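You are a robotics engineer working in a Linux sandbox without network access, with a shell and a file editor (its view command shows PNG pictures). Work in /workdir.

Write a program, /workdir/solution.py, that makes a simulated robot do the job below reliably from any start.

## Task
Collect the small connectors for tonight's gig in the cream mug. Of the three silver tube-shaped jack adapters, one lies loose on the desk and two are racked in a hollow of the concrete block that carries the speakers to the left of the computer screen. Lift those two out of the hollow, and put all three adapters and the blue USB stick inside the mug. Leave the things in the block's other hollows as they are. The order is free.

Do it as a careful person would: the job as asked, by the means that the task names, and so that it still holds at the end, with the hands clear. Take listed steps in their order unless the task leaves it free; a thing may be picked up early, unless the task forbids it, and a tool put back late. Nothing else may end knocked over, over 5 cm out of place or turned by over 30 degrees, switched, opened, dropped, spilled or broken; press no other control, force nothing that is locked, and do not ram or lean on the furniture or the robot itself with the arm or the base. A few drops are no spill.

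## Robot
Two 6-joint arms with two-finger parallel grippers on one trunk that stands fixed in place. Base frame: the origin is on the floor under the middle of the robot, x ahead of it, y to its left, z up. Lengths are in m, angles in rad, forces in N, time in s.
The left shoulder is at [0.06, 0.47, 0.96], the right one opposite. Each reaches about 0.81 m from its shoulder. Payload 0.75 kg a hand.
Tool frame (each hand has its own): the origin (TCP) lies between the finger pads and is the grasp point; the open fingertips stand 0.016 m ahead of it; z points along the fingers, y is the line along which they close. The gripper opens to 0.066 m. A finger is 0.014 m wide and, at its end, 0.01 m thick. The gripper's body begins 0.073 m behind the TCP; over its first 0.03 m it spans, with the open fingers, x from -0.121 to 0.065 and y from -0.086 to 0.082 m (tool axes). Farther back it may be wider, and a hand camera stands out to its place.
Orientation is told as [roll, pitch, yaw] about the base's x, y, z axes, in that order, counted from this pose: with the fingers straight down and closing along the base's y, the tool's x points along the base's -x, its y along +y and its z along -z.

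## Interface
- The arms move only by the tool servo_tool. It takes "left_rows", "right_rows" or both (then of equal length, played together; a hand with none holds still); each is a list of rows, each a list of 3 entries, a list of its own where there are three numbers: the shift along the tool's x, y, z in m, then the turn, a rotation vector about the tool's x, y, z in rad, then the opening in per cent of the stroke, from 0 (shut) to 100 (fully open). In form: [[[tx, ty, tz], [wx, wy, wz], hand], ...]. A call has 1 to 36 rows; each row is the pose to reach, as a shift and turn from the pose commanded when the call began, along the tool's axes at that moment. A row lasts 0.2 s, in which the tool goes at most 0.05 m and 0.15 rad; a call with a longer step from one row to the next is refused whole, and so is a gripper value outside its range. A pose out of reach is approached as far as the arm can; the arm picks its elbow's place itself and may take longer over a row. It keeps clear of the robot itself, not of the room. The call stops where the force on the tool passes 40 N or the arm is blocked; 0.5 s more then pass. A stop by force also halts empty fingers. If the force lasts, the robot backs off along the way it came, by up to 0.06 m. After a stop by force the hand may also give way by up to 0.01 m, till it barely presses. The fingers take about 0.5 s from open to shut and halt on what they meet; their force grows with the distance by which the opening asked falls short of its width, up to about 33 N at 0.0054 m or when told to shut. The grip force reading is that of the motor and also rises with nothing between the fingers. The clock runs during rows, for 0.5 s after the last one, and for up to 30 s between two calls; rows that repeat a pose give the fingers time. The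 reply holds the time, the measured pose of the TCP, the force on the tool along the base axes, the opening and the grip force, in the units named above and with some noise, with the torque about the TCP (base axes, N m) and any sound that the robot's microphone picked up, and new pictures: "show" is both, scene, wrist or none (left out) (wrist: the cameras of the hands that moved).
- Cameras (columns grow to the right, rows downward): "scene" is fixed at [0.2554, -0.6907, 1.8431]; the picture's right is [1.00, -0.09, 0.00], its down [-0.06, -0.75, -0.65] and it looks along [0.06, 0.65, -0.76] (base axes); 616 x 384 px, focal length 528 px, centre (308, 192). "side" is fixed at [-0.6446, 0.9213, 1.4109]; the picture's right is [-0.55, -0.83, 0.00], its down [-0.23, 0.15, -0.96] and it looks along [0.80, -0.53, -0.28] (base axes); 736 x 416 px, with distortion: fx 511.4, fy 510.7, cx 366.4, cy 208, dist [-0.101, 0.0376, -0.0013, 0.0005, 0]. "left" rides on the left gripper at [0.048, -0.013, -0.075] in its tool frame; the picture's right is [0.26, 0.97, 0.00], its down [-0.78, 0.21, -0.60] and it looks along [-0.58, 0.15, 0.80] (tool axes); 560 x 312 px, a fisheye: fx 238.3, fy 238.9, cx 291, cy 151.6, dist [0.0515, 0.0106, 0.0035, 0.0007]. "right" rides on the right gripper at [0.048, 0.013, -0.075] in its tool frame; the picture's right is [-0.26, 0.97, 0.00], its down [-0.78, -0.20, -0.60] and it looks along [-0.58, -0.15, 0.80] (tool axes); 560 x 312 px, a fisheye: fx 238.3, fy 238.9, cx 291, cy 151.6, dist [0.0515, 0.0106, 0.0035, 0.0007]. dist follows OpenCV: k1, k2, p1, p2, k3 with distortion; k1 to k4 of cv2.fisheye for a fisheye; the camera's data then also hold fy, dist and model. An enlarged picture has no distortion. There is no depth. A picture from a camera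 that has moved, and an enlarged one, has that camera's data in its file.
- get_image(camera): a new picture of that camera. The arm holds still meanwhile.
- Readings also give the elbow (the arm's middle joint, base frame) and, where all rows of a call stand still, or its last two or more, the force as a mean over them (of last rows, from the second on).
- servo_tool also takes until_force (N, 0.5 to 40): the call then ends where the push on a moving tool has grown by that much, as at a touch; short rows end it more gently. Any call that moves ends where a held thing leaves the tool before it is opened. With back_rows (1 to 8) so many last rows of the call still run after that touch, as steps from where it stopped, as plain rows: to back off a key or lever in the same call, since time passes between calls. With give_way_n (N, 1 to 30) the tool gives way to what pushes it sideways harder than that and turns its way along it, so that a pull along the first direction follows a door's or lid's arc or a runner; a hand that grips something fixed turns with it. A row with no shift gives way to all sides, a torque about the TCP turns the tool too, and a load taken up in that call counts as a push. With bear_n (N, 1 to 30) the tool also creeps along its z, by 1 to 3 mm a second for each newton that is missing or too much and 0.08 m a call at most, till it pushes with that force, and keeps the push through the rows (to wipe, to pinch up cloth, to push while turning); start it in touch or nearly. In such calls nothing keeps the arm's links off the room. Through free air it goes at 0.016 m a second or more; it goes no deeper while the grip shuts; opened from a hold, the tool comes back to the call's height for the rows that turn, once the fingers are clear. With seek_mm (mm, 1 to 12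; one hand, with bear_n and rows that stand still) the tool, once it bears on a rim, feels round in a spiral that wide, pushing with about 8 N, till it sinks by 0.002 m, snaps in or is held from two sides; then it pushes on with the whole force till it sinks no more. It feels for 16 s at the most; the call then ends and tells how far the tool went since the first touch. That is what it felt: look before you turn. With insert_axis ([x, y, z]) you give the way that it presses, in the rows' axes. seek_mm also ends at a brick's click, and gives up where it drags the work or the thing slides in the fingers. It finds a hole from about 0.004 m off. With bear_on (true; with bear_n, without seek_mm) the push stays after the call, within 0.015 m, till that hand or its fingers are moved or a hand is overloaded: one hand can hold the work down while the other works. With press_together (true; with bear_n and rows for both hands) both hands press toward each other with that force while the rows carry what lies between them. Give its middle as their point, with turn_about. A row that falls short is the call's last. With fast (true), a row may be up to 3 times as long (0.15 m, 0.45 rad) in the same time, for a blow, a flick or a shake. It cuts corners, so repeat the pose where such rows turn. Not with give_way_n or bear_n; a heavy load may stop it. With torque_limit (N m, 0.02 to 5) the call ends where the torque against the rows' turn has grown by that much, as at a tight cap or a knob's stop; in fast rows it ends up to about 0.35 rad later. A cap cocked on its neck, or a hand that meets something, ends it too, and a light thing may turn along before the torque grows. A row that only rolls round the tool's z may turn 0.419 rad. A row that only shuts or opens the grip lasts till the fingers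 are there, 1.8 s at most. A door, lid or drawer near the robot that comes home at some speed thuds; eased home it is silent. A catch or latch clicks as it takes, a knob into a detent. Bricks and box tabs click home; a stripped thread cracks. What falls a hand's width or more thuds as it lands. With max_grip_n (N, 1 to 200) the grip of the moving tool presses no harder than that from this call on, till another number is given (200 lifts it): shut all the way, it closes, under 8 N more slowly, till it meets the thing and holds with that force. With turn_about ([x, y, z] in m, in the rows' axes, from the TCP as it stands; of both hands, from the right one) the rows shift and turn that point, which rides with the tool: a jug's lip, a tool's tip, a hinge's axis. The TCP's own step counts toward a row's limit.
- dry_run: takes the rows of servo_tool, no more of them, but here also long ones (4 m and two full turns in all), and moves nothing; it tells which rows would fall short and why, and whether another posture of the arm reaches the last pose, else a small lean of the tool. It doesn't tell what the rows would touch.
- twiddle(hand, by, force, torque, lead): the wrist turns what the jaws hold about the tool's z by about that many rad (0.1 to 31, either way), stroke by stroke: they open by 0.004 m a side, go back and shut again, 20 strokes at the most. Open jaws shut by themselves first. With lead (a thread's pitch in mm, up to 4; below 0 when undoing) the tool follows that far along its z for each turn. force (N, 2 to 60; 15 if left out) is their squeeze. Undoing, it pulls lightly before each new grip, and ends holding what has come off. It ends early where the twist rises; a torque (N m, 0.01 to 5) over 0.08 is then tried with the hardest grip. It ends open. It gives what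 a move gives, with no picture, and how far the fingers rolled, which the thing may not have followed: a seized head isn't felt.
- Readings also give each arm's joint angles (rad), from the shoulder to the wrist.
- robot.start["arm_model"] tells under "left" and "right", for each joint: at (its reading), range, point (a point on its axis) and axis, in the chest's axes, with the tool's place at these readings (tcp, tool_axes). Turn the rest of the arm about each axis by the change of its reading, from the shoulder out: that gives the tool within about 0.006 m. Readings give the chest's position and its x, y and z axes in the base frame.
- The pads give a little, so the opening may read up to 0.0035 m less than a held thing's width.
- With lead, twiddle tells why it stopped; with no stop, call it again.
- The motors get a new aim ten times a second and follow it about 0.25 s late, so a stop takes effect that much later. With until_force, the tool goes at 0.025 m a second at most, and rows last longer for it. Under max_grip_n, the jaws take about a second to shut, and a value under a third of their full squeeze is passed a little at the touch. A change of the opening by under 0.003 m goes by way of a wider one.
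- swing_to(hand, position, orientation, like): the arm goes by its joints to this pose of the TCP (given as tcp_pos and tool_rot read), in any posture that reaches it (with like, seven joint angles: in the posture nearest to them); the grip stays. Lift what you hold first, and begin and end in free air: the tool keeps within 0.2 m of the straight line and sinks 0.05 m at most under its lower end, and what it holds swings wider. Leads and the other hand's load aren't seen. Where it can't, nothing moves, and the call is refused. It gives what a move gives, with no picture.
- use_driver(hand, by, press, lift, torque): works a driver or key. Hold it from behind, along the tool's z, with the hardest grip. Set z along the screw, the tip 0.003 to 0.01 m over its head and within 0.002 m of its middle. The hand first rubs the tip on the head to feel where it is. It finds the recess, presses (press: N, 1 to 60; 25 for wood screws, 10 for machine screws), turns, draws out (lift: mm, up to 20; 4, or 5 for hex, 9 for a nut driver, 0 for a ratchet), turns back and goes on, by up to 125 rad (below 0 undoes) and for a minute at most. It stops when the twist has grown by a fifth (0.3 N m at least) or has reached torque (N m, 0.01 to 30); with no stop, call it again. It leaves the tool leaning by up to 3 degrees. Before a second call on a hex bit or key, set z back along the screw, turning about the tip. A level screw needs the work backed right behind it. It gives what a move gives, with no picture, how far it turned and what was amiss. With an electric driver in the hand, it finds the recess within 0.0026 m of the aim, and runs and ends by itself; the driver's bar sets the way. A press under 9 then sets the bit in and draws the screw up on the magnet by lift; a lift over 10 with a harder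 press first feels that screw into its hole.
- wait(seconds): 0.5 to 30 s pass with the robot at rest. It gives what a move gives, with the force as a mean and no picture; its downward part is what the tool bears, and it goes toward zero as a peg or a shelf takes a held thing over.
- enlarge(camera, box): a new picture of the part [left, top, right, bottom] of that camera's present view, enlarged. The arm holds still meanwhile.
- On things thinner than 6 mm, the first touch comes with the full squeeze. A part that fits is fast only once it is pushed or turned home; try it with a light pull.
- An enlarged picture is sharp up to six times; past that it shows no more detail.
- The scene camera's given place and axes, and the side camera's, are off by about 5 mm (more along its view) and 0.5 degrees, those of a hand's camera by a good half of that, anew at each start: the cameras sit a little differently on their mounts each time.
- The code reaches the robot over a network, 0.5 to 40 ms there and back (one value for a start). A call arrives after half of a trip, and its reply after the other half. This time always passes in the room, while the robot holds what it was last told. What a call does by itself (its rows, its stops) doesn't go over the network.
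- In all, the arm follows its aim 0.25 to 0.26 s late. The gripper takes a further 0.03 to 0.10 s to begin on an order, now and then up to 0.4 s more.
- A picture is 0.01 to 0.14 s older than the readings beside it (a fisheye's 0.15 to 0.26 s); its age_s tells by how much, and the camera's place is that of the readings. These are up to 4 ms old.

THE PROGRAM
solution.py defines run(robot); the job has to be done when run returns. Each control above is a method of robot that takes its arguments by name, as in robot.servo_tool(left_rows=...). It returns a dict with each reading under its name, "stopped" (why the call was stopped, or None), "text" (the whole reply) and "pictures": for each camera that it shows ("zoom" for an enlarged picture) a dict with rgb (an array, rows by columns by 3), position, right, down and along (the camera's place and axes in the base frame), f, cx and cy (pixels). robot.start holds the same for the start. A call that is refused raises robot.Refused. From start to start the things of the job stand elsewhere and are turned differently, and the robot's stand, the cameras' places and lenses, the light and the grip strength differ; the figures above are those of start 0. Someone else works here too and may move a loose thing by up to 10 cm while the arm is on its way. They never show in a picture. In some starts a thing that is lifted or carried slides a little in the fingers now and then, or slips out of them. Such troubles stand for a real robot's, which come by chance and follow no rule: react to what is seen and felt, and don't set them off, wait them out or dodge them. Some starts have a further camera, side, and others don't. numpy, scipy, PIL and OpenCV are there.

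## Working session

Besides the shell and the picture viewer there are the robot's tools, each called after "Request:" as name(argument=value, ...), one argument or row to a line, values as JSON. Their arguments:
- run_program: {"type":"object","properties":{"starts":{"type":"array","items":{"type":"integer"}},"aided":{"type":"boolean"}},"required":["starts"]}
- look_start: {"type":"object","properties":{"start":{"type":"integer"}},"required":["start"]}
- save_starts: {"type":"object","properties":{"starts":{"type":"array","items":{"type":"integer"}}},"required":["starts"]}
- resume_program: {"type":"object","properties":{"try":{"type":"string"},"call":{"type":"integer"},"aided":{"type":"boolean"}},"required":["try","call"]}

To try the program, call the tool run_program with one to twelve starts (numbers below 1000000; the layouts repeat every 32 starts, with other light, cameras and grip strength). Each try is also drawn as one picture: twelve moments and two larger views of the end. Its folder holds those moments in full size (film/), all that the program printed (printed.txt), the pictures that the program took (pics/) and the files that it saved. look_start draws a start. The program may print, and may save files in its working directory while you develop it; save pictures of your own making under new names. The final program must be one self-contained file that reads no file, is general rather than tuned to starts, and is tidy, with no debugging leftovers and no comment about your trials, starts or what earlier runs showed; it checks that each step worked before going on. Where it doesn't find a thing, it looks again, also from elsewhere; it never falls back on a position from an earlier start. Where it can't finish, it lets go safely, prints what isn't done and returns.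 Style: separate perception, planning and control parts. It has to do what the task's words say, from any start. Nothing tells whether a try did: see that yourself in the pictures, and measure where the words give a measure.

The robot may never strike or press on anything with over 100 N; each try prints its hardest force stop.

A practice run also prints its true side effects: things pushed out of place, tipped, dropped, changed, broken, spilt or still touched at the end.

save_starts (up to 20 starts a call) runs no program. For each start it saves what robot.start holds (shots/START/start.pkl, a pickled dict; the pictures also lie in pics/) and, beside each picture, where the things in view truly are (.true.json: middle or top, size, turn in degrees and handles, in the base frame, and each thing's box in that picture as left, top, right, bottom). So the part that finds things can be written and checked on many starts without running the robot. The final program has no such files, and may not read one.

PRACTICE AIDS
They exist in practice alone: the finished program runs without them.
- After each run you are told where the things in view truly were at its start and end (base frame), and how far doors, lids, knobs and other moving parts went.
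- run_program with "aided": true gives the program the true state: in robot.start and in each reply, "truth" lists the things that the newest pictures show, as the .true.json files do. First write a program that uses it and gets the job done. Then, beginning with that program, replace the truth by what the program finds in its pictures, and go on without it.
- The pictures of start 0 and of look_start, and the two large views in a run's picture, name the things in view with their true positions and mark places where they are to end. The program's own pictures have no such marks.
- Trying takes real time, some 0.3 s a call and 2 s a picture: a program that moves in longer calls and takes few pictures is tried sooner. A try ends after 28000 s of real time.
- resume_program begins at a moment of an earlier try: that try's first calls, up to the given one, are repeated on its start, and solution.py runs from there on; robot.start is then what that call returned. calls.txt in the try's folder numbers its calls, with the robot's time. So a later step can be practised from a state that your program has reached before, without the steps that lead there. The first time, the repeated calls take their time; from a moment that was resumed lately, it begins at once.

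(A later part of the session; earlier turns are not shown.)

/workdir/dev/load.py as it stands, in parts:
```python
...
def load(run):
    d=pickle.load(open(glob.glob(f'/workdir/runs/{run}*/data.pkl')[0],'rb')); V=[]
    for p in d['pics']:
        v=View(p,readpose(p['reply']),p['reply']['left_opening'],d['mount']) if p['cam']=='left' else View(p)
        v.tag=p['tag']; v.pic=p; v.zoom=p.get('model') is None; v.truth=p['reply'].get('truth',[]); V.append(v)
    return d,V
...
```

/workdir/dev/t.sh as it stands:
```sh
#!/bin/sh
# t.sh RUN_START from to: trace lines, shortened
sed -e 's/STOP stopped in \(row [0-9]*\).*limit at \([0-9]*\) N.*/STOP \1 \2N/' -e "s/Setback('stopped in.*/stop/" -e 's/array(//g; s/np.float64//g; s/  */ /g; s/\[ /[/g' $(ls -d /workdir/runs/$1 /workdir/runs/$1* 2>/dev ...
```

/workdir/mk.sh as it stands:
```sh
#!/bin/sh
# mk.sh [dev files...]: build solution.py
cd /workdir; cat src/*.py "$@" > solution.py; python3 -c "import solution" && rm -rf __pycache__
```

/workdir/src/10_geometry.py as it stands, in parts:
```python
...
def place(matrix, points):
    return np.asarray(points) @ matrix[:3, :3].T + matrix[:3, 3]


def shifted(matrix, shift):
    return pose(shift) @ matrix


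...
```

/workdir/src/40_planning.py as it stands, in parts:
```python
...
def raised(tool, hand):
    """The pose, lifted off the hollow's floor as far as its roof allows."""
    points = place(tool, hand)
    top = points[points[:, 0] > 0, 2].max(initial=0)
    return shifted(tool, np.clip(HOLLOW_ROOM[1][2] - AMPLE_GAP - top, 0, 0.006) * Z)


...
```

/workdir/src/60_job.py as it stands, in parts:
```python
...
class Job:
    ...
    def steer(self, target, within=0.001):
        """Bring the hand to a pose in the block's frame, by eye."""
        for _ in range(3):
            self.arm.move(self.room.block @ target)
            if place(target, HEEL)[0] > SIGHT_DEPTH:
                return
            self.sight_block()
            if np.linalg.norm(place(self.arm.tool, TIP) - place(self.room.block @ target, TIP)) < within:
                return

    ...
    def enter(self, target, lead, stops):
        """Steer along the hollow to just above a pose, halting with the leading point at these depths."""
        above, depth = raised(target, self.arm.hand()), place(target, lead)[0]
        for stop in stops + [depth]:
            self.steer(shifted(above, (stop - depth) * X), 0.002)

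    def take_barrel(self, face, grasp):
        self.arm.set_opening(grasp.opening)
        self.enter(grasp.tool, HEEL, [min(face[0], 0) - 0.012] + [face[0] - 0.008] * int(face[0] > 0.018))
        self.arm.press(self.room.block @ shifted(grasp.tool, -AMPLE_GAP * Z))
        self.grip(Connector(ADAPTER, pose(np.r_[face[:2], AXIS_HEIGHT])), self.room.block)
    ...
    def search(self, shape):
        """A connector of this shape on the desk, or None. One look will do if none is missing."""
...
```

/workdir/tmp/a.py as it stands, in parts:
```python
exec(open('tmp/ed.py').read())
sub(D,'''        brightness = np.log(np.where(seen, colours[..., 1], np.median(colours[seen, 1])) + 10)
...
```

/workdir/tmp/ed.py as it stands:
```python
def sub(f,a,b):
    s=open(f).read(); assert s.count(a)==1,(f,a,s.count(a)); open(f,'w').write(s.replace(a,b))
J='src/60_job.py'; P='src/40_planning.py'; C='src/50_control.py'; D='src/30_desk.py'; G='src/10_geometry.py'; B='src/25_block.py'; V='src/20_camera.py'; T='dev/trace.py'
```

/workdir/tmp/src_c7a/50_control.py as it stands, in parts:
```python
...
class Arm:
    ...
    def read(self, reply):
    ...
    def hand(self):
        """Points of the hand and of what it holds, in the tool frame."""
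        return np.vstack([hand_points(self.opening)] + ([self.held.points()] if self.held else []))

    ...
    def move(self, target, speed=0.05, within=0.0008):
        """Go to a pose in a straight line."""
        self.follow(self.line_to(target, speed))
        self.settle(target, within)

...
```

View /workdir/tmp/z.png

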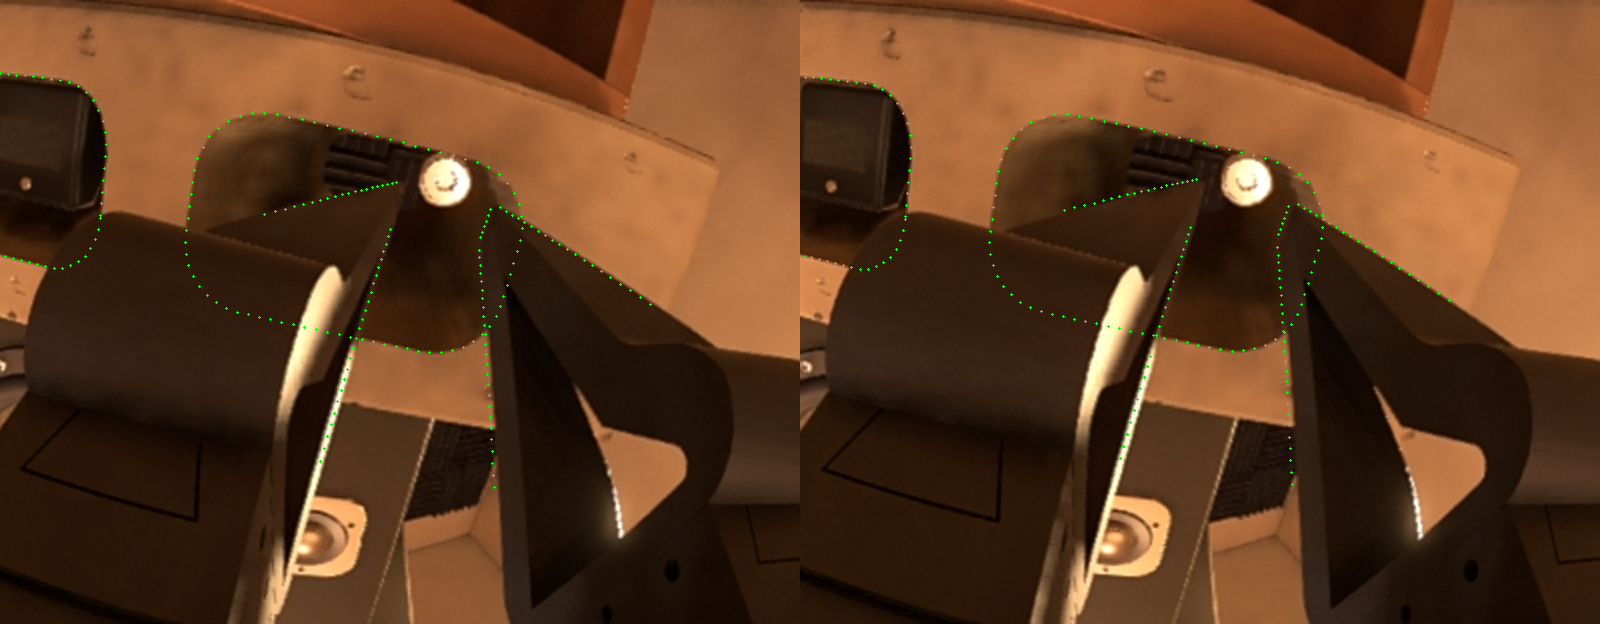

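```bash
cd /workdir && cat > tmp/e.py <<'E'
exec(open('tmp/ed.py').read())
sub(J,'''            self.arm.move(self.room.block @ target)
''','''            self.arm.move(self.room.block @ target, 0.025)
''')
sub(J,'''        """Steer along the hollow to just above a pose, halting with the leading point at these depths."""
        above, depth = raised(target, self.arm.hand()), place(target, lead)[0]
        for stop in stops + [depth]:
            self.steer(shifted(above, (stop - depth) * X), 0.002)
''','''        """Steer along the hollow to just above a pose, halting with the leading point at these depths.

        The way begins a little nearer to the middle, away from the mouth's edge.
        """
        above, (depth, aside, _) = raised(target, self.arm.hand()), place(target, lead)
        for stop in stops + [depth]:
            inwards = np.clip(-aside, -0.003, 0.003) if stop == stops[0] else 0
            self.steer(shifted(above, (stop - depth, inwards, 0)), 0.002)
''')
sub(P,'AMPLE_GAP - top, 0, 0.006)','AMPLE_GAP - top, 0, 0.008)')
E
python3 tmp/e.py; grep -n "raised(" src/*.py; ./mk.sh dev/trace.py
```

```text
src/40_planning.py:299:def raised(tool, hand):
src/60_job.py:222:        above, (depth, aside, _) = raised(target, self.arm.hand()), place(target, lead)
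```

Request:
run_program(
  starts=[179,181,182,183,184,185,187,188],
  aided=true,
)

```text
start 179: the program ran to its end; ended at 439 s after 227 calls; force stops 0; side effects: none; picture: runs/037_start179/film.png
truly, at the start (base frame, m): jack adapter middle [0.642, 0.283, 1.0], turned -58.0 degrees; mug middle [0.399, -0.004, 0.847], turned -4.0 degrees; jack adapter middle [0.664, 0.25, 1.0], turned -60.0 degrees; jack adapter middle [0.474, 0.13, 0.806], turned -90.0 degrees; usb stick middle [0.546, 0.07, 0.804], turned -90.0 degrees; ctrl key middle [0.44, -0.289, 0.807], slid to -0.0 (shut 0.0, open 0.002); piano f 2 key middle [0.391, -0.119, 0.73], turned to -0.0 degrees (shut 0.0, open 3.0); piano g 2 key middle [0.392, -0.143, 0.73], turned to -0.0 degrees (shut 0.0, open 3.0); piano e 2 key middle [0.392, -0.097, 0.73], turned to -0.0 degrees (shut 0.0, open 3.0); piano a 2 key middle [0.392, -0.167, 0.73], turned to -0.0 degrees (shut 0.0, open 3.0); piano d 2 key middle [0.393, -0.072, 0.731], turned to -0.0 degrees (shut 0.0, open 3.0); fn key middle [0.439, -0.313, 0.807], slid to -0.0 (shut 0.0, open 0.002); shift key middle [0.458, -0.299, 0.809], slid to -0.0 (shut 0.0, open 0.002); piano b 2 key middle [0.391, -0.191, 0.73], turned to -0.0 degrees (shut 0.0, open 3.0); piano c 2 key middle [0.392, -0.048, 0.73], turned to -0.0 degrees (shut 0.0, open 3.0); piano c 3 key middle [0.392, -0.213, 0.73], turned to -0.0 degrees (shut 0.0, open 3.0)
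truly, at the end (base frame, m): jack adapter middle [0.384, -0.005, 0.813], turned -142.0 degrees; mug middle [0.399, -0.004, 0.847], turned -4.0 degrees; jack adapter middle [0.374, -0.024, 0.831], turned -136.0 degrees; jack adapter middle [0.395, 0.002, 0.813], turned 29.0 degrees; usb stick middle [0.377, -0.004, 0.823], turned -99.0 degrees; recorder power button middle [0.556, 0.314, 0.875], slid to -0.0 (shut 0.0, open 0.002); recorder new button middle [0.56, 0.296, 0.875], slid to -0.0 (shut 0.0, open 0.002); recorder check button middle [0.564, 0.278, 0.875], slid to -0.0 (shut 0.0, open 0.002); recorder play button middle [0.568, 0.26, 0.875], slid to -0.0 (shut 0.0, open 0.002); recorder record button middle [0.572, 0.242, 0.875], slid to -0.0 (shut 0.0, open 0.002); portable recorder middle [0.588, 0.283, 0.848], turned -78.0 degrees; pocket tuner middle [0.711, 0.176, 1.013], turned -59.0 degrees; left key middle [0.433, -0.561, 0.807], slid to -0.0 (shut 0.0, open 0.002); ctrl key middle [0.433, -0.529, 0.807], slid to -0.0 (shut 0.0, open 0.002); down key middle [0.432, -0.58, 0.807], slid to -0.0 (shut 0.0, open 0.002); right key middle [0.432, -0.599, 0.807], slid to -0.0 (shut 0.0, open 0.002)
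truly, parts that move: ctrl key slides from 0 (shut) to 2 (open) mm: -0 at the start, -0 to -0 on the way, -0 at the end; piano f 2 key turns from 0 (shut) to 3 (open) degrees: -0 at the start, -0 to -0 on the way, -0 at the end; piano g 2 key turns from 0 (shut) to 3 (open) degrees: -0 at the start, -0 to -0 on the way, -0 at the end; piano e 2 key turns from 0 (shut) to 3 (open) degrees: -0 at the start, -0 to -0 on the way, -0 at the end; piano a 2 key turns from 0 (shut) to 3 (open) degrees: -0 at the start, -0 to -0 on the way, -0 at the end; piano d 2 key turns from 0 (shut) to 3 (open) degrees: -0 at the start, -0 to -0 on the way, -0 at the end; fn key slides from 0 (shut) to 2 (open) mm: -0 at the start, -0 to -0 on the way, -0 at the end; shift key slides from 0 (shut) to 2 (open) mm: -0 at the start, -0 to -0 on the way, -0 at the end
A jack adapter is in the mug.
A jack adapter is in the mug.
Setback: the jack adapter is not where it was
A jack adapter is in the mug.
A USB stick is in the mug.
All four connectors are in the mug.
calls 227 pics 64 cpu 93

start 181: the program ran to its end; ended at 409 s after 215 calls; force stops 0; side effects: none; picture: runs/037_start181/film.png
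truly, at the start (base frame, m): mug middle [0.403, -0.078, 0.847], turned 169.0 degrees; jack adapter middle [0.614, 0.25, 1.0], turned -60.0 degrees; jack adapter middle [0.424, 0.13, 0.806], turned -90.0 degrees; usb stick middle [0.496, 0.07, 0.804], turned -90.0 degrees; ctrl key middle [0.39, -0.289, 0.807], slid to -0.0 (shut 0.0, open 0.002); shift key middle [0.408, -0.299, 0.809], slid to -0.0 (shut 0.0, open 0.002); fn key middle [0.389, -0.313, 0.807], slid to -0.0 (shut 0.0, open 0.002); caps key middle [0.426, -0.295, 0.81], slid to -0.0 (shut 0.0, open 0.002); z key middle [0.407, -0.329, 0.809], slid to -0.0 (shut 0.0, open 0.002); alt key middle [0.389, -0.336, 0.807], slid to -0.0 (shut 0.0, open 0.002); a key middle [0.425, -0.321, 0.81], slid to -0.0 (shut 0.0, open 0.002); tab key middle [0.444, -0.293, 0.812], slid to -0.0 (shut 0.0, open 0.002); controller trim a knob middle [0.544, -0.336, 0.869], turned to 135.0 degrees (shut 0.0, open 270.0); q key middle [0.444, -0.316, 0.812], slid to -0.0 (shut 0.0, open 0.002); x key middle [0.406, -0.348, 0.809], slid to -0.0 (shut 0.0, open 0.002); s key middle [0.425, -0.339, 0.81], slid to -0.0 (shut 0.0, open 0.002)
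truly, at the end (base frame, m): mug middle [0.403, -0.078, 0.847], turned 169.0 degrees; jack adapter middle [0.415, -0.085, 0.812], turned -124.0 degrees; jack adapter middle [0.422, -0.088, 0.82], turned -2.0 degrees; usb stick middle [0.438, -0.077, 0.825], turned 73.0 degrees; recorder new button middle [0.51, 0.296, 0.875], slid to -0.0 (shut 0.0, open 0.002); recorder check button middle [0.514, 0.278, 0.875], slid to -0.0 (shut 0.0, open 0.002); recorder power button middle [0.506, 0.314, 0.875], slid to -0.0 (shut 0.0, open 0.002); recorder play button middle [0.518, 0.26, 0.875], slid to -0.0 (shut 0.0, open 0.002); recorder record button middle [0.522, 0.242, 0.875], slid to -0.0 (shut 0.0, open 0.002); portable recorder middle [0.538, 0.283, 0.848], turned -78.0 degrees; pocket tuner middle [0.661, 0.176, 1.013], turned -59.0 degrees; left key middle [0.383, -0.561, 0.807], slid to -0.0 (shut 0.0, open 0.002); down key middle [0.382, -0.58, 0.807], slid to -0.0 (shut 0.0, open 0.002); ctrl key middle [0.384, -0.529, 0.807], slid to -0.0 (shut 0.0, open 0.002); right key middle [0.382, -0.599, 0.807], slid to -0.0 (shut 0.0, open 0.002); menu key middle [0.384, -0.499, 0.807], slid to -0.0 (shut 0.0, open 0.002)
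truly, parts that move: ctrl key slides from 0 (shut) to 2 (open) mm: -0 at the start, -0 to -0 on the way, -0 at the end; shift key slides from 0 (shut) to 2 (open) mm: -0 at the start, -0 to -0 on the way, -0 at the end; fn key slides from 0 (shut) to 2 (open) mm: -0 at the start, -0 to -0 on the way, -0 at the end; caps key slides from 0 (shut) to 2 (open) mm: -0 at the start, -0 to -0 on the way, -0 at the end; z key slides from 0 (shut) to 2 (open) mm: -0 at the start, -0 to -0 on the way, -0 at the end; alt key slides from 0 (shut) to 2 (open) mm: -0 at the start, -0 to -0 on the way, -0 at the end; a key slides from 0 (shut) to 2 (open) mm: -0 at the start, -0 to -0 on the way, -0 at the end; tab key slides from 0 (shut) to 2 (open) mm: -0 at the start, -0 to -0 on the way, -0 at the end
A jack adapter is in the mug.
A jack adapter is in the mug.
A jack adapter is in the mug.
A USB stick is in the mug.
All four connectors are in the mug.
calls 215 pics 57 cpu 80

start 182: the program ran to its end; ended at 409 s after 208 calls; force stops 0; side effects: none; picture: runs/037_start182/film.png
truly, at the start (base frame, m): jack adapter middle [0.692, 0.333, 1.0], turned -58.0 degrees; mug middle [0.471, 0.029, 0.847], turned 159.0 degrees; jack adapter middle [0.714, 0.3, 1.0], turned -60.0 degrees; jack adapter middle [0.524, 0.18, 0.806], turned -90.0 degrees; usb stick middle [0.596, 0.12, 0.804], turned -90.0 degrees; ctrl key middle [0.49, -0.239, 0.807], slid to -0.0 (shut 0.0, open 0.002); fn key middle [0.489, -0.263, 0.807], slid to -0.0 (shut 0.0, open 0.002); shift key middle [0.508, -0.249, 0.809], slid to -0.0 (shut 0.0, open 0.002); alt key middle [0.489, -0.286, 0.807], slid to -0.0 (shut 0.0, open 0.002); piano a 2 key middle [0.442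, -0.117, 0.73], turned to -0.0 degrees (shut 0.0, open 3.0); piano b 2 key middle [0.441, -0.141, 0.73], turned to -0.0 degrees (shut 0.0, open 3.0); piano g 2 key middle [0.442, -0.093, 0.73], turned to -0.0 degrees (shut 0.0, open 3.0); piano c 3 key middle [0.442, -0.163, 0.73], turned to -0.0 degrees (shut 0.0, open 3.0); piano f 2 key middle [0.441, -0.069, 0.73], turned to -0.0 degrees (shut 0.0, open 3.0); caps key middle [0.526, -0.245, 0.81], slid to -0.0 (shut 0.0, open 0.002); z key middle [0.507, -0.279, 0.809], slid to -0.0 (shut 0.0, open 0.002)
truly, at the end (base frame, m): mug middle [0.471, 0.029, 0.847], turned 159.0 degrees; jack adapter middle [0.492, 0.031, 0.812], turned 70.0 degrees; jack adapter middle [0.496, 0.03, 0.818], turned 159.0 degrees; usb stick middle [0.493, 0.035, 0.829], turned -175.0 degrees; recorder play button middle [0.618, 0.31, 0.875], slid to -0.0 (shut 0.0, open 0.002); recorder record button middle [0.622, 0.292, 0.875], slid to -0.0 (shut 0.0, open 0.002); recorder check button middle [0.614, 0.328, 0.875], slid to -0.0 (shut 0.0, open 0.002); recorder new button middle [0.61, 0.346, 0.875], slid to -0.0 (shut 0.0, open 0.002); recorder power button middle [0.606, 0.364, 0.875], slid to -0.0 (shut 0.0, open 0.002); portable recorder middle [0.638, 0.333, 0.848], turned -78.0 degrees; pocket tuner middle [0.761, 0.226, 1.013], turned -59.0 degrees; piano c 2 key middle [0.442, 0.002, 0.73], turned to -0.0 degrees (shut 0.0, open 3.0); right key middle [0.482, -0.549, 0.807], slid to -0.0 (shut 0.0, open 0.002); pad 0 key middle [0.481, -0.581, 0.807], slid to -0.0 (shut 0.0, open 0.002); down key middle [0.482, -0.53, 0.807], slid to -0.0 (shut 0.0, open 0.002); left key middle [0.483, -0.511, 0.807], slid to -0.0 (shut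 0.0, open 0.002)
truly, parts that move: ctrl key slides from 0 (shut) to 2 (open) mm: -0 at the start, -0 to -0 on the way, -0 at the end; fn key slides from 0 (shut) to 2 (open) mm: -0 at the start, -0 to -0 on the way, -0 at the end; shift key slides from 0 (shut) to 2 (open) mm: -0 at the start, -0 to -0 on the way, -0 at the end; alt key slides from 0 (shut) to 2 (open) mm: -0 at the start, -0 to -0 on the way, -0 at the end; piano a 2 key turns from 0 (shut) to 3 (open) degrees: -0 at the start, -0 to -0 on the way, -0 at the end; piano b 2 key turns from 0 (shut) to 3 (open) degrees: -0 at the start, -0 to -0 on the way, -0 at the end; piano g 2 key turns from 0 (shut) to 3 (open) degrees: -0 at the start, -0 to -0 on the way, -0 at the end; piano c 3 key turns from 0 (shut) to 3 (open) degrees: -0 at the start, -0 to -0 on the way, -0 at the end
A jack adapter is in the mug.
A jack adapter is in the mug.
A jack adapter is in the mug.
A USB stick is in the mug.
All four connectors are in the mug.
calls 208 pics 56 cpu 87

start 183: the program ran to its end; ended at 388 s after 200 calls; force stops 0; side effects: none; picture: runs/037_start183/film.png
truly, at the start (base frame, m): jack adapter middle [0.642, 0.283, 1.0], turned -58.0 degrees; mug middle [0.446, -0.023, 0.847], turned 128.0 degrees; jack adapter middle [0.664, 0.25, 1.0], turned -60.0 degrees; jack adapter middle [0.474, 0.13, 0.806], turned -90.0 degrees; usb stick middle [0.546, 0.07, 0.804], turned -90.0 degrees; floor lamp switch middle [0.585, 0.93, 0.991], turned to 24.0 degrees (shut 0.0, open 24.0); ctrl key middle [0.44, -0.289, 0.807], slid to -0.0 (shut 0.0, open 0.002); piano f 2 key middle [0.391, -0.119, 0.73], turned to -0.0 degrees (shut 0.0, open 3.0); piano g 2 key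 middle [0.392, -0.143, 0.73], turned to -0.0 degrees (shut 0.0, open 3.0); piano e 2 key middle [0.392, -0.097, 0.73], turned to -0.0 degrees (shut 0.0, open 3.0); piano a 2 key middle [0.392, -0.167, 0.73], turned to -0.0 degrees (shut 0.0, open 3.0); piano d 2 key middle [0.393, -0.072, 0.731], turned to -0.0 degrees (shut 0.0, open 3.0); shift key middle [0.458, -0.299, 0.809], slid to -0.0 (shut 0.0, open 0.002); piano b 2 key middle [0.391, -0.191, 0.73], turned to -0.0 degrees (shut 0.0, open 3.0); piano c 2 key middle [0.392, -0.048, 0.73], turned to -0.0 degrees (shut 0.0, open 3.0); caps key middle [0.476, -0.295, 0.81], slid to -0.0 (shut 0.0, open 0.002)
truly, at the end (base frame, m): mug middle [0.446, -0.023, 0.847], turned 128.0 degrees; jack adapter middle [0.449, -0.041, 0.812], turned 95.0 degrees; jack adapter middle [0.445, -0.052, 0.819], turned 81.0 degrees; usb stick middle [0.462, -0.043, 0.818], turned -136.0 degrees; recorder new button middle [0.56, 0.296, 0.875], slid to -0.0 (shut 0.0, open 0.002); recorder power button middle [0.556, 0.314, 0.875], slid to -0.0 (shut 0.0, open 0.002); recorder check button middle [0.564, 0.278, 0.875], slid to -0.0 (shut 0.0, open 0.002); recorder play button middle [0.568, 0.26, 0.875], slid to -0.0 (shut 0.0, open 0.002); recorder record button middle [0.572, 0.242, 0.875], slid to -0.0 (shut 0.0, open 0.002); portable recorder middle [0.588, 0.283, 0.848], turned -78.0 degrees; pocket tuner middle [0.711, 0.176, 1.013], turned -59.0 degrees; left key middle [0.433, -0.561, 0.807], slid to -0.0 (shut 0.0, open 0.002); down key middle [0.432, -0.58, 0.807], slid to -0.0 (shut 0.0, open 0.002); ctrl key middle [0.433, -0.529, 0.807], slid to -0.0 (shut 0.0, open 0.002); right key middle [0.432, -0.599, 0.807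], slid to -0.0 (shut 0.0, open 0.002); menu key middle [0.434, -0.499, 0.807], slid to -0.0 (shut 0.0, open 0.002)
truly, parts that move: floor lamp switch turns from 0 (shut) to 24 (open) degrees: 24 at the start, 24 to 24 on the way, 24 at the end; ctrl key slides from 0 (shut) to 2 (open) mm: -0 at the start, -0 to -0 on the way, -0 at the end; piano f 2 key turns from 0 (shut) to 3 (open) degrees: -0 at the start, -0 to -0 on the way, -0 at the end; piano g 2 key turns from 0 (shut) to 3 (open) degrees: -0 at the start, -0 to -0 on the way, -0 at the end; piano e 2 key turns from 0 (shut) to 3 (open) degrees: -0 at the start, -0 to -0 on the way, -0 at the end; piano a 2 key turns from 0 (shut) to 3 (open) degrees: -0 at the start, -0 to -0 on the way, -0 at the end; piano d 2 key turns from 0 (shut) to 3 (open) degrees: -0 at the start, -0 to -0 on the way, -0 at the end; shift key slides from 0 (shut) to 2 (open) mm: -0 at the start, -0 to -0 on the way, -0 at the end
A jack adapter is in the mug.
A jack adapter is in the mug.
A jack adapter is in the mug.
A USB stick is in the mug.
All four connectors are in the mug.
calls 200 pics 54 cpu 80

start 184: the program ran to its end; ended at 642 s after 254 calls; force stops 0; side effects: none; picture: runs/037_start184/film.png
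truly, at the start (base frame, m): jack adapter middle [0.592, 0.233, 1.0], turned -58.0 degrees; mug middle [0.375, -0.115, 0.847], turned -18.0 degrees; jack adapter middle [0.614, 0.2, 1.0], turned -60.0 degrees; jack adapter middle [0.424, 0.08, 0.806], turned -90.0 degrees; usb stick middle [0.496, 0.02, 0.804], turned -90.0 degrees; ctrl key middle [0.39, -0.339, 0.807], slid to -0.0 (shut 0.0, open 0.002); floor lamp switch middle [0.535, 0.88, 0.991], turned to 24.0 degrees (shut 0.0, open 24.0); shift key middle [0.408, -0.349, 0.809], slid to -0.0 (shut 0.0, open 0.002); caps key middle [0.426, -0.345, 0.81], slid to -0.0 (shut 0.0, open 0.002); fn key middle [0.389, -0.363, 0.807], slid to -0.0 (shut 0.0, open 0.002); tab key middle [0.444, -0.343, 0.812], slid to -0.0 (shut 0.0, open 0.002); interface mute button middle [0.525, -0.214, 0.836], slid to -0.0 (shut 0.0, open 0.002); interface level dial middle [0.538, -0.281, 0.846], turned to 130.0 degrees (shut 0.0, open 270.0); tick key middle [0.462, -0.339, 0.814], slid to -0.0 (shut 0.0, open 0.002); interface link button middle [0.525, -0.179, 0.836], slid to -0.0 (shut 0.0, open 0.002); a key middle [0.425, -0.371, 0.81], slid to -0.0 (shut 0.0, open 0.002)
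truly, at the end (base frame, m): jack adapter middle [0.668, 0.281, 1.0], turned -58.0 degrees; mug middle [0.375, -0.115, 0.847], turned -18.0 degrees; usb stick middle [0.359, -0.115, 0.815], turned -146.0 degrees; recorder power button middle [0.506, 0.264, 0.875], slid to -0.0 (shut 0.0, open 0.002); recorder new button middle [0.51, 0.246, 0.875], slid to -0.0 (shut 0.0, open 0.002); recorder check button middle [0.514, 0.228, 0.875], slid to -0.0 (shut 0.0, open 0.002); recorder play button middle [0.518, 0.21, 0.875], slid to -0.0 (shut 0.0, open 0.002); recorder record button middle [0.522, 0.192, 0.875], slid to -0.0 (shut 0.0, open 0.002); portable recorder middle [0.538, 0.233, 0.848], turned -78.0 degrees; pocket tuner middle [0.661, 0.126, 1.013], turned -59.0 degrees; menu key middle [0.384, -0.549, 0.807], slid to -0.0 (shut 0.0, open 0.002); ctrl key middle [0.384, -0.579, 0.807], slid to -0.0 (shut 0.0, open 0.002); alt key middle [0.385, -0.525, 0.807], slid to -0.0 (shut 0.0, open 0.002); left key middle [0.383, -0.611, 0.807], slid to -0.0 (shut 0.0, open 0.002); down key middle [0.382, -0.63, 0.807], slid to -0.0 (shut 0.0, open 0.002); slash key middle [0.403, -0.547, 0.809], slid to -0.0 (shut 0.0, open 0.002)
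truly, parts that move: ctrl key slides from 0 (shut) to 2 (open) mm: -0 at the start, -0 to -0 on the way, -0 at the end; floor lamp switch turns from 0 (shut) to 24 (open) degrees: 24 at the start, 24 to 24 on the way, 24 at the end; shift key slides from 0 (shut) to 2 (open) mm: -0 at the start, -0 to -0 on the way, -0 at the end; caps key slides from 0 (shut) to 2 (open) mm: -0 at the start, -0 to -0 on the way, -0 at the end; fn key slides from 0 (shut) to 2 (open) mm: -0 at the start, -0 to -0 on the way, -0 at the end; tab key slides from 0 (shut) to 2 (open) mm: -0 at the start, -0 to -0 on the way, -0 at the end; interface mute button slides from 0 (shut) to 2 (open) mm: -0 at the start, -0 to -0 on the way, -0 at the end; interface level dial turns from 0 (shut) to 270 (open) degrees: 130 at the start, 130 to 130 on the way, 130 at the end
A jack adapter is in the mug.
An adapter lies too deep in the hollow for the fingers.
A jack adapter is in the mug.
A USB stick is in the mug.
An adapter lies too deep in the hollow for the fingers.
An adapter lies too deep in the hollow for the fingers.
Not seen to go into the mug: 1 x jack adapter
calls 254 pics 83 cpu 227

start 185: the program ran to its end; ended at 654 s after 279 calls; force stops 0; side effects: none; picture: runs/037_start185/film.png
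truly, at the start (base frame, m): jack adapter middle [0.692, 0.283, 1.0], turned -58.0 degrees; mug middle [0.48, -0.06, 0.847], turned 102.0 degrees; jack adapter middle [0.714, 0.25, 1.0], turned -60.0 degrees; jack adapter middle [0.524, 0.13, 0.806], turned -90.0 degrees; usb stick middle [0.596, 0.07, 0.804], turned -90.0 degrees; ctrl key middle [0.49, -0.289, 0.807], slid to -0.0 (shut 0.0, open 0.002); fn key middle [0.489, -0.313, 0.807], slid to -0.0 (shut 0.0, open 0.002); shift key middle [0.508, -0.299, 0.809], slid to -0.0 (shut 0.0, open 0.002); alt key middle [0.489, -0.336, 0.807], slid to -0.0 (shut 0.0, open 0.002); caps key middle [0.526, -0.295, 0.81], slid to -0.0 (shut 0.0, open 0.002); z key middle [0.507, -0.329, 0.809], slid to -0.0 (shut 0.0, open 0.002); a key middle [0.525, -0.321, 0.81], slid to -0.0 (shut 0.0, open 0.002); tab key middle [0.544, -0.293, 0.812], slid to -0.0 (shut 0.0, open 0.002); x key middle [0.506, -0.348, 0.809], slid to -0.0 (shut 0.0, open 0.002); piano b 2 key middle [0.441, -0.191, 0.73], turned to -0.0 degrees (shut 0.0, open 3.0); piano a 2 key middle [0.442, -0.167, 0.73], turned to -0.0 degrees (shut 0.0, open 3.0)
truly, at the end (base frame, m): jack adapter middle [0.746, 0.305, 1.0], turned -62.0 degrees; mug middle [0.48, -0.06, 0.847], turned 102.0 degrees; jack adapter middle [0.481, -0.095, 0.812], turned -106.0 degrees; jack adapter middle [0.493, -0.066, 0.813], turned 53.0 degrees; usb stick middle [0.487, -0.081, 0.815], turned 53.0 degrees; recorder new button middle [0.61, 0.296, 0.875], slid to -0.0 (shut 0.0, open 0.002); recorder power button middle [0.606, 0.314, 0.875], slid to -0.0 (shut 0.0, open 0.002); recorder check button middle [0.614, 0.278, 0.875], slid to -0.0 (shut 0.0, open 0.002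); recorder play button middle [0.618, 0.26, 0.875], slid to -0.0 (shut 0.0, open 0.002); recorder record button middle [0.622, 0.242, 0.875], slid to -0.0 (shut 0.0, open 0.002); portable recorder middle [0.638, 0.283, 0.848], turned -78.0 degrees; left key middle [0.483, -0.561, 0.807], slid to -0.0 (shut 0.0, open 0.002); ctrl key middle [0.483, -0.529, 0.807], slid to -0.0 (shut 0.0, open 0.002); right key middle [0.482, -0.599, 0.807], slid to -0.0 (shut 0.0, open 0.002); pocket tuner middle [0.761, 0.176, 1.013], turned -59.0 degrees; menu key middle [0.484, -0.499, 0.807], slid to -0.0 (shut 0.0, open 0.002)
truly, parts that move: ctrl key slides from 0 (shut) to 2 (open) mm: -0 at the start, -0 to -0 on the way, -0 at the end; fn key slides from 0 (shut) to 2 (open) mm: -0 at the start, -0 to -0 on the way, -0 at the end; shift key slides from 0 (shut) to 2 (open) mm: -0 at the start, -0 to -0 on the way, -0 at the end; alt key slides from 0 (shut) to 2 (open) mm: -0 at the start, -0 to -0 on the way, -0 at the end; caps key slides from 0 (shut) to 2 (open) mm: -0 at the start, -0 to -0 on the way, -0 at the end; z key slides from 0 (shut) to 2 (open) mm: -0 at the start, -0 to -0 on the way, -0 at the end; a key slides from 0 (shut) to 2 (open) mm: -0 at the start, -0 to -0 on the way, -0 at the end; tab key slides from 0 (shut) to 2 (open) mm: -0 at the start, -0 to -0 on the way, -0 at the end
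A jack adapter is in the mug.
An adapter lies too deep in the hollow for the fingers.
A jack adapter is in the mug.
A USB stick is in the mug.
An adapter lies too deep in the hollow for the fingers.
An adapter lies too deep in the hollow for the fingers.
Not seen to go into the mug: 1 x jack adapter
calls 279 pics 87 cpu 221

start 187: the program ran to its end; ended at 449 s after 221 calls; force stops 0; side effects: none; picture: runs/037_start187/film.png
truly, at the start (base frame, m): jack adapter middle [0.642, 0.333, 1.0], turned -58.0 degrees; mug middle [0.447, 0.015, 0.847], turned 107.0 degrees; jack adapter middle [0.664, 0.3, 1.0], turned -60.0 degrees; jack adapter middle [0.474, 0.18, 0.806], turned -90.0 degrees; usb stick middle [0.546, 0.12, 0.804], turned -90.0 degrees; ctrl key middle [0.44, -0.239, 0.807], slid to -0.0 (shut 0.0, open 0.002); fn key middle [0.439, -0.263, 0.807], slid to -0.0 (shut 0.0, open 0.002); shift key middle [0.458, -0.249, 0.809], slid to -0.0 (shut 0.0, open 0.002); alt key middle [0.439, -0.286, 0.807], slid to -0.0 (shut 0.0, open 0.002); caps key middle [0.476, -0.245, 0.81], slid to -0.0 (shut 0.0, open 0.002); z key middle [0.457, -0.279, 0.809], slid to -0.0 (shut 0.0, open 0.002); a key middle [0.475, -0.271, 0.81], slid to -0.0 (shut 0.0, open 0.002); tab key middle [0.494, -0.243, 0.812], slid to -0.0 (shut 0.0, open 0.002); piano b 2 key middle [0.391, -0.141, 0.73], turned to -0.0 degrees (shut 0.0, open 3.0); piano a 2 key middle [0.392, -0.117, 0.73], turned to -0.0 degrees (shut 0.0, open 3.0); x key middle [0.456, -0.298, 0.809], slid to -0.0 (shut 0.0, open 0.002)
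truly, at the end (base frame, m): jack adapter middle [0.447, 0.001, 0.812], turned -95.0 degrees; mug middle [0.447, 0.015, 0.847], turned 107.0 degrees; jack adapter middle [0.453, -0.01, 0.812], turned 100.0 degrees; jack adapter middle [0.454, -0.011, 0.818], turned 40.0 degrees; usb stick middle [0.461, 0.013, 0.816], turned 139.0 degrees; recorder record button middle [0.572, 0.292, 0.875], slid to -0.0 (shut 0.0, open 0.002); recorder play button middle [0.568, 0.31, 0.875], slid to -0.0 (shut 0.0, open 0.002); recorder check button middle [0.564, 0.328, 0.875], slid to -0.0 (shut 0.0, open 0.002); recorder new button middle [0.56, 0.346, 0.875], slid to -0.0 (shut 0.0, open 0.002); recorder power button middle [0.556, 0.364, 0.875], slid to -0.0 (shut 0.0, open 0.002); portable recorder middle [0.588, 0.333, 0.848], turned -78.0 degrees; pocket tuner middle [0.711, 0.226, 1.013], turned -59.0 degrees; right key middle [0.432, -0.549, 0.807], slid to -0.0 (shut 0.0, open 0.002); pad 0 key middle [0.431, -0.581, 0.807], slid to -0.0 (shut 0.0, open 0.002); down key middle [0.432, -0.53, 0.807], slid to -0.0 (shut 0.0, open 0.002); left key middle [0.433, -0.511, 0.807], slid to -0.0 (shut 0.0, open 0.002)
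truly, parts that move: ctrl key slides from 0 (shut) to 2 (open) mm: -0 at the start, -0 to -0 on the way, -0 at the end; fn key slides from 0 (shut) to 2 (open) mm: -0 at the start, -0 to -0 on the way, -0 at the end; shift key slides from 0 (shut) to 2 (open) mm: -0 at the start, -0 to -0 on the way, -0 at the end; alt key slides from 0 (shut) to 2 (open) mm: -0 at the start, -0 to -0 on the way, -0 at the end; caps key slides from 0 (shut) to 2 (open) mm: -0 at the start, -0 to -0 on the way, -0 at the end; z key slides from 0 (shut) to 2 (open) mm: -0 at the start, -0 to -0 on the way, -0 at the end; a key slides from 0 (shut) to 2 (open) mm: -0 at the start, -0 to -0 on the way, -0 at the end; tab key slides from 0 (shut) to 2 (open) mm: -0 at the start, -0 to -0 on the way, -0 at the end
A jack adapter is in the mug.
A jack adapter is in the mug.
A jack adapter is in the mug.
A USB stick is in the mug.
All four connectors are in the mug.
calls 221 pics 59 cpu 93

start 188: the program ran to its end; ended at 451 s after 224 calls; force stops 0; side effects: none; picture: runs/037_start188/film.png
truly, at the start (base frame, m): jack adapter middle [0.642, 0.283, 1.0], turned -58.0 degrees; mug middle [0.456, -0.056, 0.847], turned 30.0 degrees; jack adapter middle [0.664, 0.25, 1.0], turned -60.0 degrees; jack adapter middle [0.474, 0.13, 0.806], turned -90.0 degrees; usb stick middle [0.546, 0.07, 0.804], turned -90.0 degrees; ctrl key middle [0.44, -0.289, 0.807], slid to -0.0 (shut 0.0, open 0.002); fn key middle [0.439, -0.313, 0.807], slid to -0.0 (shut 0.0, open 0.002); shift key middle [0.458, -0.299, 0.809], slid to -0.0 (shut 0.0, open 0.002); caps key middle [0.476, -0.295, 0.81], slid to -0.0 (shut 0.0, open 0.002); alt key middle [0.439, -0.336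, 0.807], slid to -0.0 (shut 0.0, open 0.002); z key middle [0.457, -0.329, 0.809], slid to -0.0 (shut 0.0, open 0.002); a key middle [0.475, -0.321, 0.81], slid to -0.0 (shut 0.0, open 0.002); tab key middle [0.494, -0.293, 0.812], slid to -0.0 (shut 0.0, open 0.002); x key middle [0.456, -0.348, 0.809], slid to -0.0 (shut 0.0, open 0.002); q key middle [0.494, -0.316, 0.812], slid to -0.0 (shut 0.0, open 0.002); s key middle [0.475, -0.339, 0.81], slid to -0.0 (shut 0.0, open 0.002)
truly, at the end (base frame, m): mug middle [0.456, -0.056, 0.847], turned 30.0 degrees; usb stick middle [0.434, -0.076, 0.834], turned 33.0 degrees; recorder new button middle [0.56, 0.296, 0.875], slid to -0.0 (shut 0.0, open 0.002); recorder check button middle [0.564, 0.278, 0.875], slid to -0.0 (shut 0.0, open 0.002); recorder power button middle [0.556, 0.314, 0.875], slid to -0.0 (shut 0.0, open 0.002); recorder play button middle [0.568, 0.26, 0.875], slid to -0.0 (shut 0.0, open 0.002); recorder record button middle [0.572, 0.242, 0.875], slid to -0.0 (shut 0.0, open 0.002); portable recorder middle [0.588, 0.283, 0.848], turned -78.0 degrees; pocket tuner middle [0.711, 0.176, 1.013], turned -59.0 degrees; left key middle [0.433, -0.561, 0.807], slid to -0.0 (shut 0.0, open 0.002); ctrl key middle [0.434, -0.529, 0.807], slid to -0.0 (shut 0.0, open 0.002); down key middle [0.432, -0.58, 0.807], slid to -0.0 (shut 0.0, open 0.002); right key middle [0.432, -0.599, 0.807], slid to -0.0 (shut 0.0, open 0.002); menu key middle [0.434, -0.499, 0.807], slid to -0.0 (shut 0.0, open 0.002); pad 0 key middle [0.431, -0.631, 0.807], slid to -0.0 (shut 0.0, open 0.002); alt key middle [0.435, -0.475, 0.807], slid to -0.0 (shut 0.0, open 0.002)
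truly, parts that move: ctrl key slides from 0 (shut) to 2 (open) mm: -0 at the start, -0 to -0 on the way, -0 at the end; fn key slides from 0 (shut) to 2 (open) mm: -0 at the start, -0 to -0 on the way, -0 at the end; shift key slides from 0 (shut) to 2 (open) mm: -0 at the start, -0 to -0 on the way, -0 at the end; caps key slides from 0 (shut) to 2 (open) mm: -0 at the start, -0 to -0 on the way, -0 at the end; alt key slides from 0 (shut) to 2 (open) mm: -0 at the start, -0 to -0 on the way, -0 at the end; z key slides from 0 (shut) to 2 (open) mm: -0 at the start, -0 to -0 on the way, -0 at the end; a key slides from 0 (shut) to 2 (open) mm: -0 at the start, -0 to -0 on the way, -0 at the end; tab key slides from 0 (shut) to 2 (open) mm: -0 at the start, -0 to -0 on the way, -0 at the end
A jack adapter is in the mug.
A jack adapter is in the mug.
A jack adapter is in the mug.
A USB stick is in the mug.
All four connectors are in the mug.
calls 224 pics 61 cpu 90
```

```bash
cd /workdir; python3 dev/events.py 037 | cut -c1-220; for s in 184 185; do dev/t.sh 037_start$s 24 135 200 | grep -v -E "find_mug|sight_mug|plan_release" | head -22; done
```

```text
037_start179 in: jjju moves: 136:j[474 130]>[-40  59] | 137 jack adapter is not where it was')
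037_start181 in: jjj! moves: | 58 SOUND ['heard: thud'] 99 SOUND ['heard: thud']
037_start182 in: jjju moves: | 61 SOUND ['heard: thud'] 158 SOUND ['heard: thud']
037_start183 in: jjju moves: 181:u[546  70]>[ 0 -6] | 54 SOUND ['heard: thud'] 145 SOUND ['heard: thud']
037_start184 in: !jju moves: 43:j[592 233]>[76 48] | 71 SOUND ['heard: thud']
037_start185 in: !jju moves: 44:j[692 283]>[54 22] | 79 SOUND ['heard: thud']
037_start187 in: jjju moves: |
037_start188 in: jjju moves: | 73 SOUND ['heard: thud']
29 with_handle p9 -165 0.0s
29 fetch_racked
29 look_into_hollow
41 find_barrel_faces p16 0.73[1.5 20. 6.7] 0.69[7.8 -19.5 6.5] 0.29[132.6 -3.2 6. ] j[592 233 1000] y-58 t90 m[375 -115 847] y-18 t0 j[614 200 1000] y-60 t90 j[424 80 806] y-90 t90 u[496 20 804] y-90 
41 plan_barrel_grasp p16 h0 d18 l0 heel [19.8 -18.5 3.8] op 20 gap 2.8 0.7s
41 plan_barrel_grasp p16 h0 d18 l0 heel [13.5 19. 3.8] op 20 gap 2.5 0.7s
41 plan_barrel_grasp p16 h0 d18 l0 heel [19.8 -18.5 3.8] op 20 gap 2.8 0.6s
41 take_barrel
50 steer p18 heel [-12. -16.2 13.1] miss [0. -0.7 1.3] F [4. -2. -1.]
55 steer p19 heel [20.4 -18.9 11.8] miss [0.6 -0.3 -0. ] F [0. 1. -1.]
57 grip p19 op 12.1 held [5.7 -0. 2.3 -0.2 -107.5 -0.2] j[668 281 1000] y-58 t90 m[375 -115 847] y-18 t0 j[614 202 1000] y-62 t92 j[424 80 806] y-90 t90 u[496 20 804] y-90 t90
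57 deliver
71 SOUND ['heard: thud']
73 fetch_racked
73 look_into_hollow
85 find_barrel_faces p28 0.73[89.3 26.5 5.9] 0.34[89.9 21.7 6.9] 0.23[89.9 31.1 6.4] j[668 281 1000] y-58 t90 m[375 -115 847] y-18 t0 j[369 -105 813] y18 t90 j[424 80 806] y-90 t90 u[496 20 804] y-90 
85 plan_barrel_grasp p28 None 1.8s
85 plan_barrel_grasp p28 None 1.8s
85 plan_barrel_grasp p28 None 2.0s
85 fetch_loose jack adapter
85 search jack adapter
89 find_connectors p29 0.63[422.5 84.9 806.6] h-10 4.6s
30 with_handle p9 105 0.0s
30 fetch_racked
30 look_into_hollow
42 find_barrel_faces p16 0.70[1.9 19.4 6.9] 0.61[4.7 -18.9 6.2] 0.29[121.5 -0.5 5.9] j[692 283 1000] y-58 t90 m[480 -60 847] y102 t0 j[714 250 1000] y-60 t90 j[524 130 806] y-90 t90 u[596 70 804] y-90
42 plan_barrel_grasp p16 h-2 d9 l0 heel [16.7 -18.9 3.8] op 20 gap 2.5 0.7s
42 plan_barrel_grasp p16 h0 d18 l0 heel [13.9 18.4 3.8] op 20 gap 2.8 0.9s
42 plan_barrel_grasp p16 h-2 d9 l0 heel [16.7 -18.9 3.8] op 20 gap 2.5 0.7s
42 take_barrel
51 steer p18 heel [-11.3 -15.7 13. ] miss [0.7 0.3 1.2] F [0. -1. -2.]
63 steer p21 heel [16.8 -19.1 12.9] miss [0. -0.2 1.1] F [-4. 2. -2.]
65 grip p21 op 12.2 held [4.4 -0. 3.2 -0.2 -98.9 -0.2] j[746 305 1000] y-62 t90 m[480 -60 847] y102 t0 j[715 250 1000] y-63 t91 j[524 130 806] y-90 t90 u[596 70 804] y-90 t90
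65 deliver
79 SOUND ['heard: thud']
81 fetch_racked
81 look_into_hollow
95 find_barrel_faces p30 0.75[61.3 15.4 5.8] 0.30[57.4 10.1 7.2] 0.26[121.7 31.3 5.9] j[746 305 1000] y-62 t90 m[480 -60 847] y102 t0 j[481 -93 813] y-96 t95 j[524 130 806] y-90 t90 u[596 70 804] y-90
95 plan_barrel_grasp p30 None 1.0s
95 plan_barrel_grasp p30 None 0.8s
95 plan_barrel_grasp p30 None 1.1s
95 fetch_loose jack adapter
95 search jack adapter
101 find_connectors p31 0.62[518.4 139.2 804.7] h0 0.18[693.9 206.7 804.7] h90 4.7s
```

```bash
cd /workdir
python3 - <<'E'
import json,glob,re
seen={}
for f in glob.glob('shots/*/pics/*.true.json')+glob.glob('start0/pics/*.true.json'):
    n=int(f.split('/')[1]) if f.startswith('shots') else 0
    if n%32 not in(0,11,21,26,30): continue
    d=json.load(open(f)); d=d if isinstance(d,list) else d.get('things',d)
    for t in d:
        if not re.search('key$|button|knob|fader|dial|pad',t['name']): seen.setdefault(t['name'],t)
for k,t in seen.items(): print(k,t.get('centre'),t.get('size'),t.get('yaw'))
E
```

```text
jack adapter [0.592, 0.283, 1.0] [0.013, 0.011, 0.048] -58.0
mug [0.38, -0.001, 0.847] [0.116, 0.078, 0.095] -156.0
usb stick [0.496, 0.07, 0.804] [0.018, 0.009, 0.052] -90.0
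floor lamp switch [0.535, 0.93, 0.991] None None
```

View /workdir/start0/pics/000_scene.png

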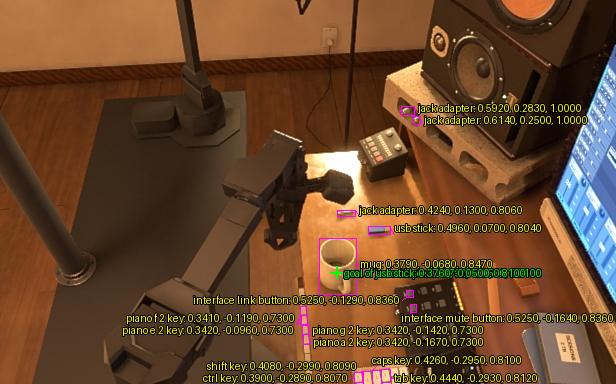

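```bash
cd /workdir && python3 - <<'E'
import json,glob,re,pickle
seen={}
def take(d):
    for t in d or []:
        if not re.search('key$|button|knob|fader|dial|pad',t['name']): seen.setdefault(t['name'],t)
for f in glob.glob('shots/*/pics/*.true.json')+glob.glob('runs/*/pics/*.true.json'):
    d=json.load(open(f)); take(d if isinstance(d,list) else d.get('things',d))
for f in sorted(glob.glob('runs/0[01]*/data.pkl')):
    try: d=pickle.load(open(f,'rb'))
    except Exception as e: continue
    if isinstance(d,dict):
        for p in d.get('pics',[]):
            if isinstance(p,dict): take(p.get('truth') or p.get('reply',{}).get('truth'))
for k,t in seen.items(): print(k,t.get('centre'),t.get('size'),t.get('yaw'))
E
ls runs/037_start184 runs/037_start184/film; python3 - <<'E'
from PIL import Image
im=Image.open('/workdir/runs/037_start184/film.png'); print(im.size)
E
```

```text
jack adapter [0.642, 0.283, 1.0] [0.013, 0.011, 0.048] -58.0
mug [0.461, -0.057, 0.847] [0.116, 0.078, 0.095] 33.0
usb stick [0.546, 0.07, 0.804] [0.018, 0.009, 0.052] -90.0
space bar [0.387, -0.456, 0.807] None None
floor lamp switch [0.585, 0.93, 0.991] None None
wrist rest [0.496, -0.433, 0.812] [0.114, 0.112, 0.025] -90.0
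concrete block [0.843, 0.219, 1.018] [0.397, 0.26, 0.092] -62.0
runs/037_start184:
calls.txt
data.pkl
film
film.png
pics
printed.txt
solution.py
trace.txt

runs/037_start184/film:
00_0s.png
01_45s.png
02_71s.png
03_105s.png
04_134s.png
05_171s.png
06_207s.png
07_267s.png
08_354s.png
09_444s.png
10_535s.png
11_642s.png
(1280, 1000)
```

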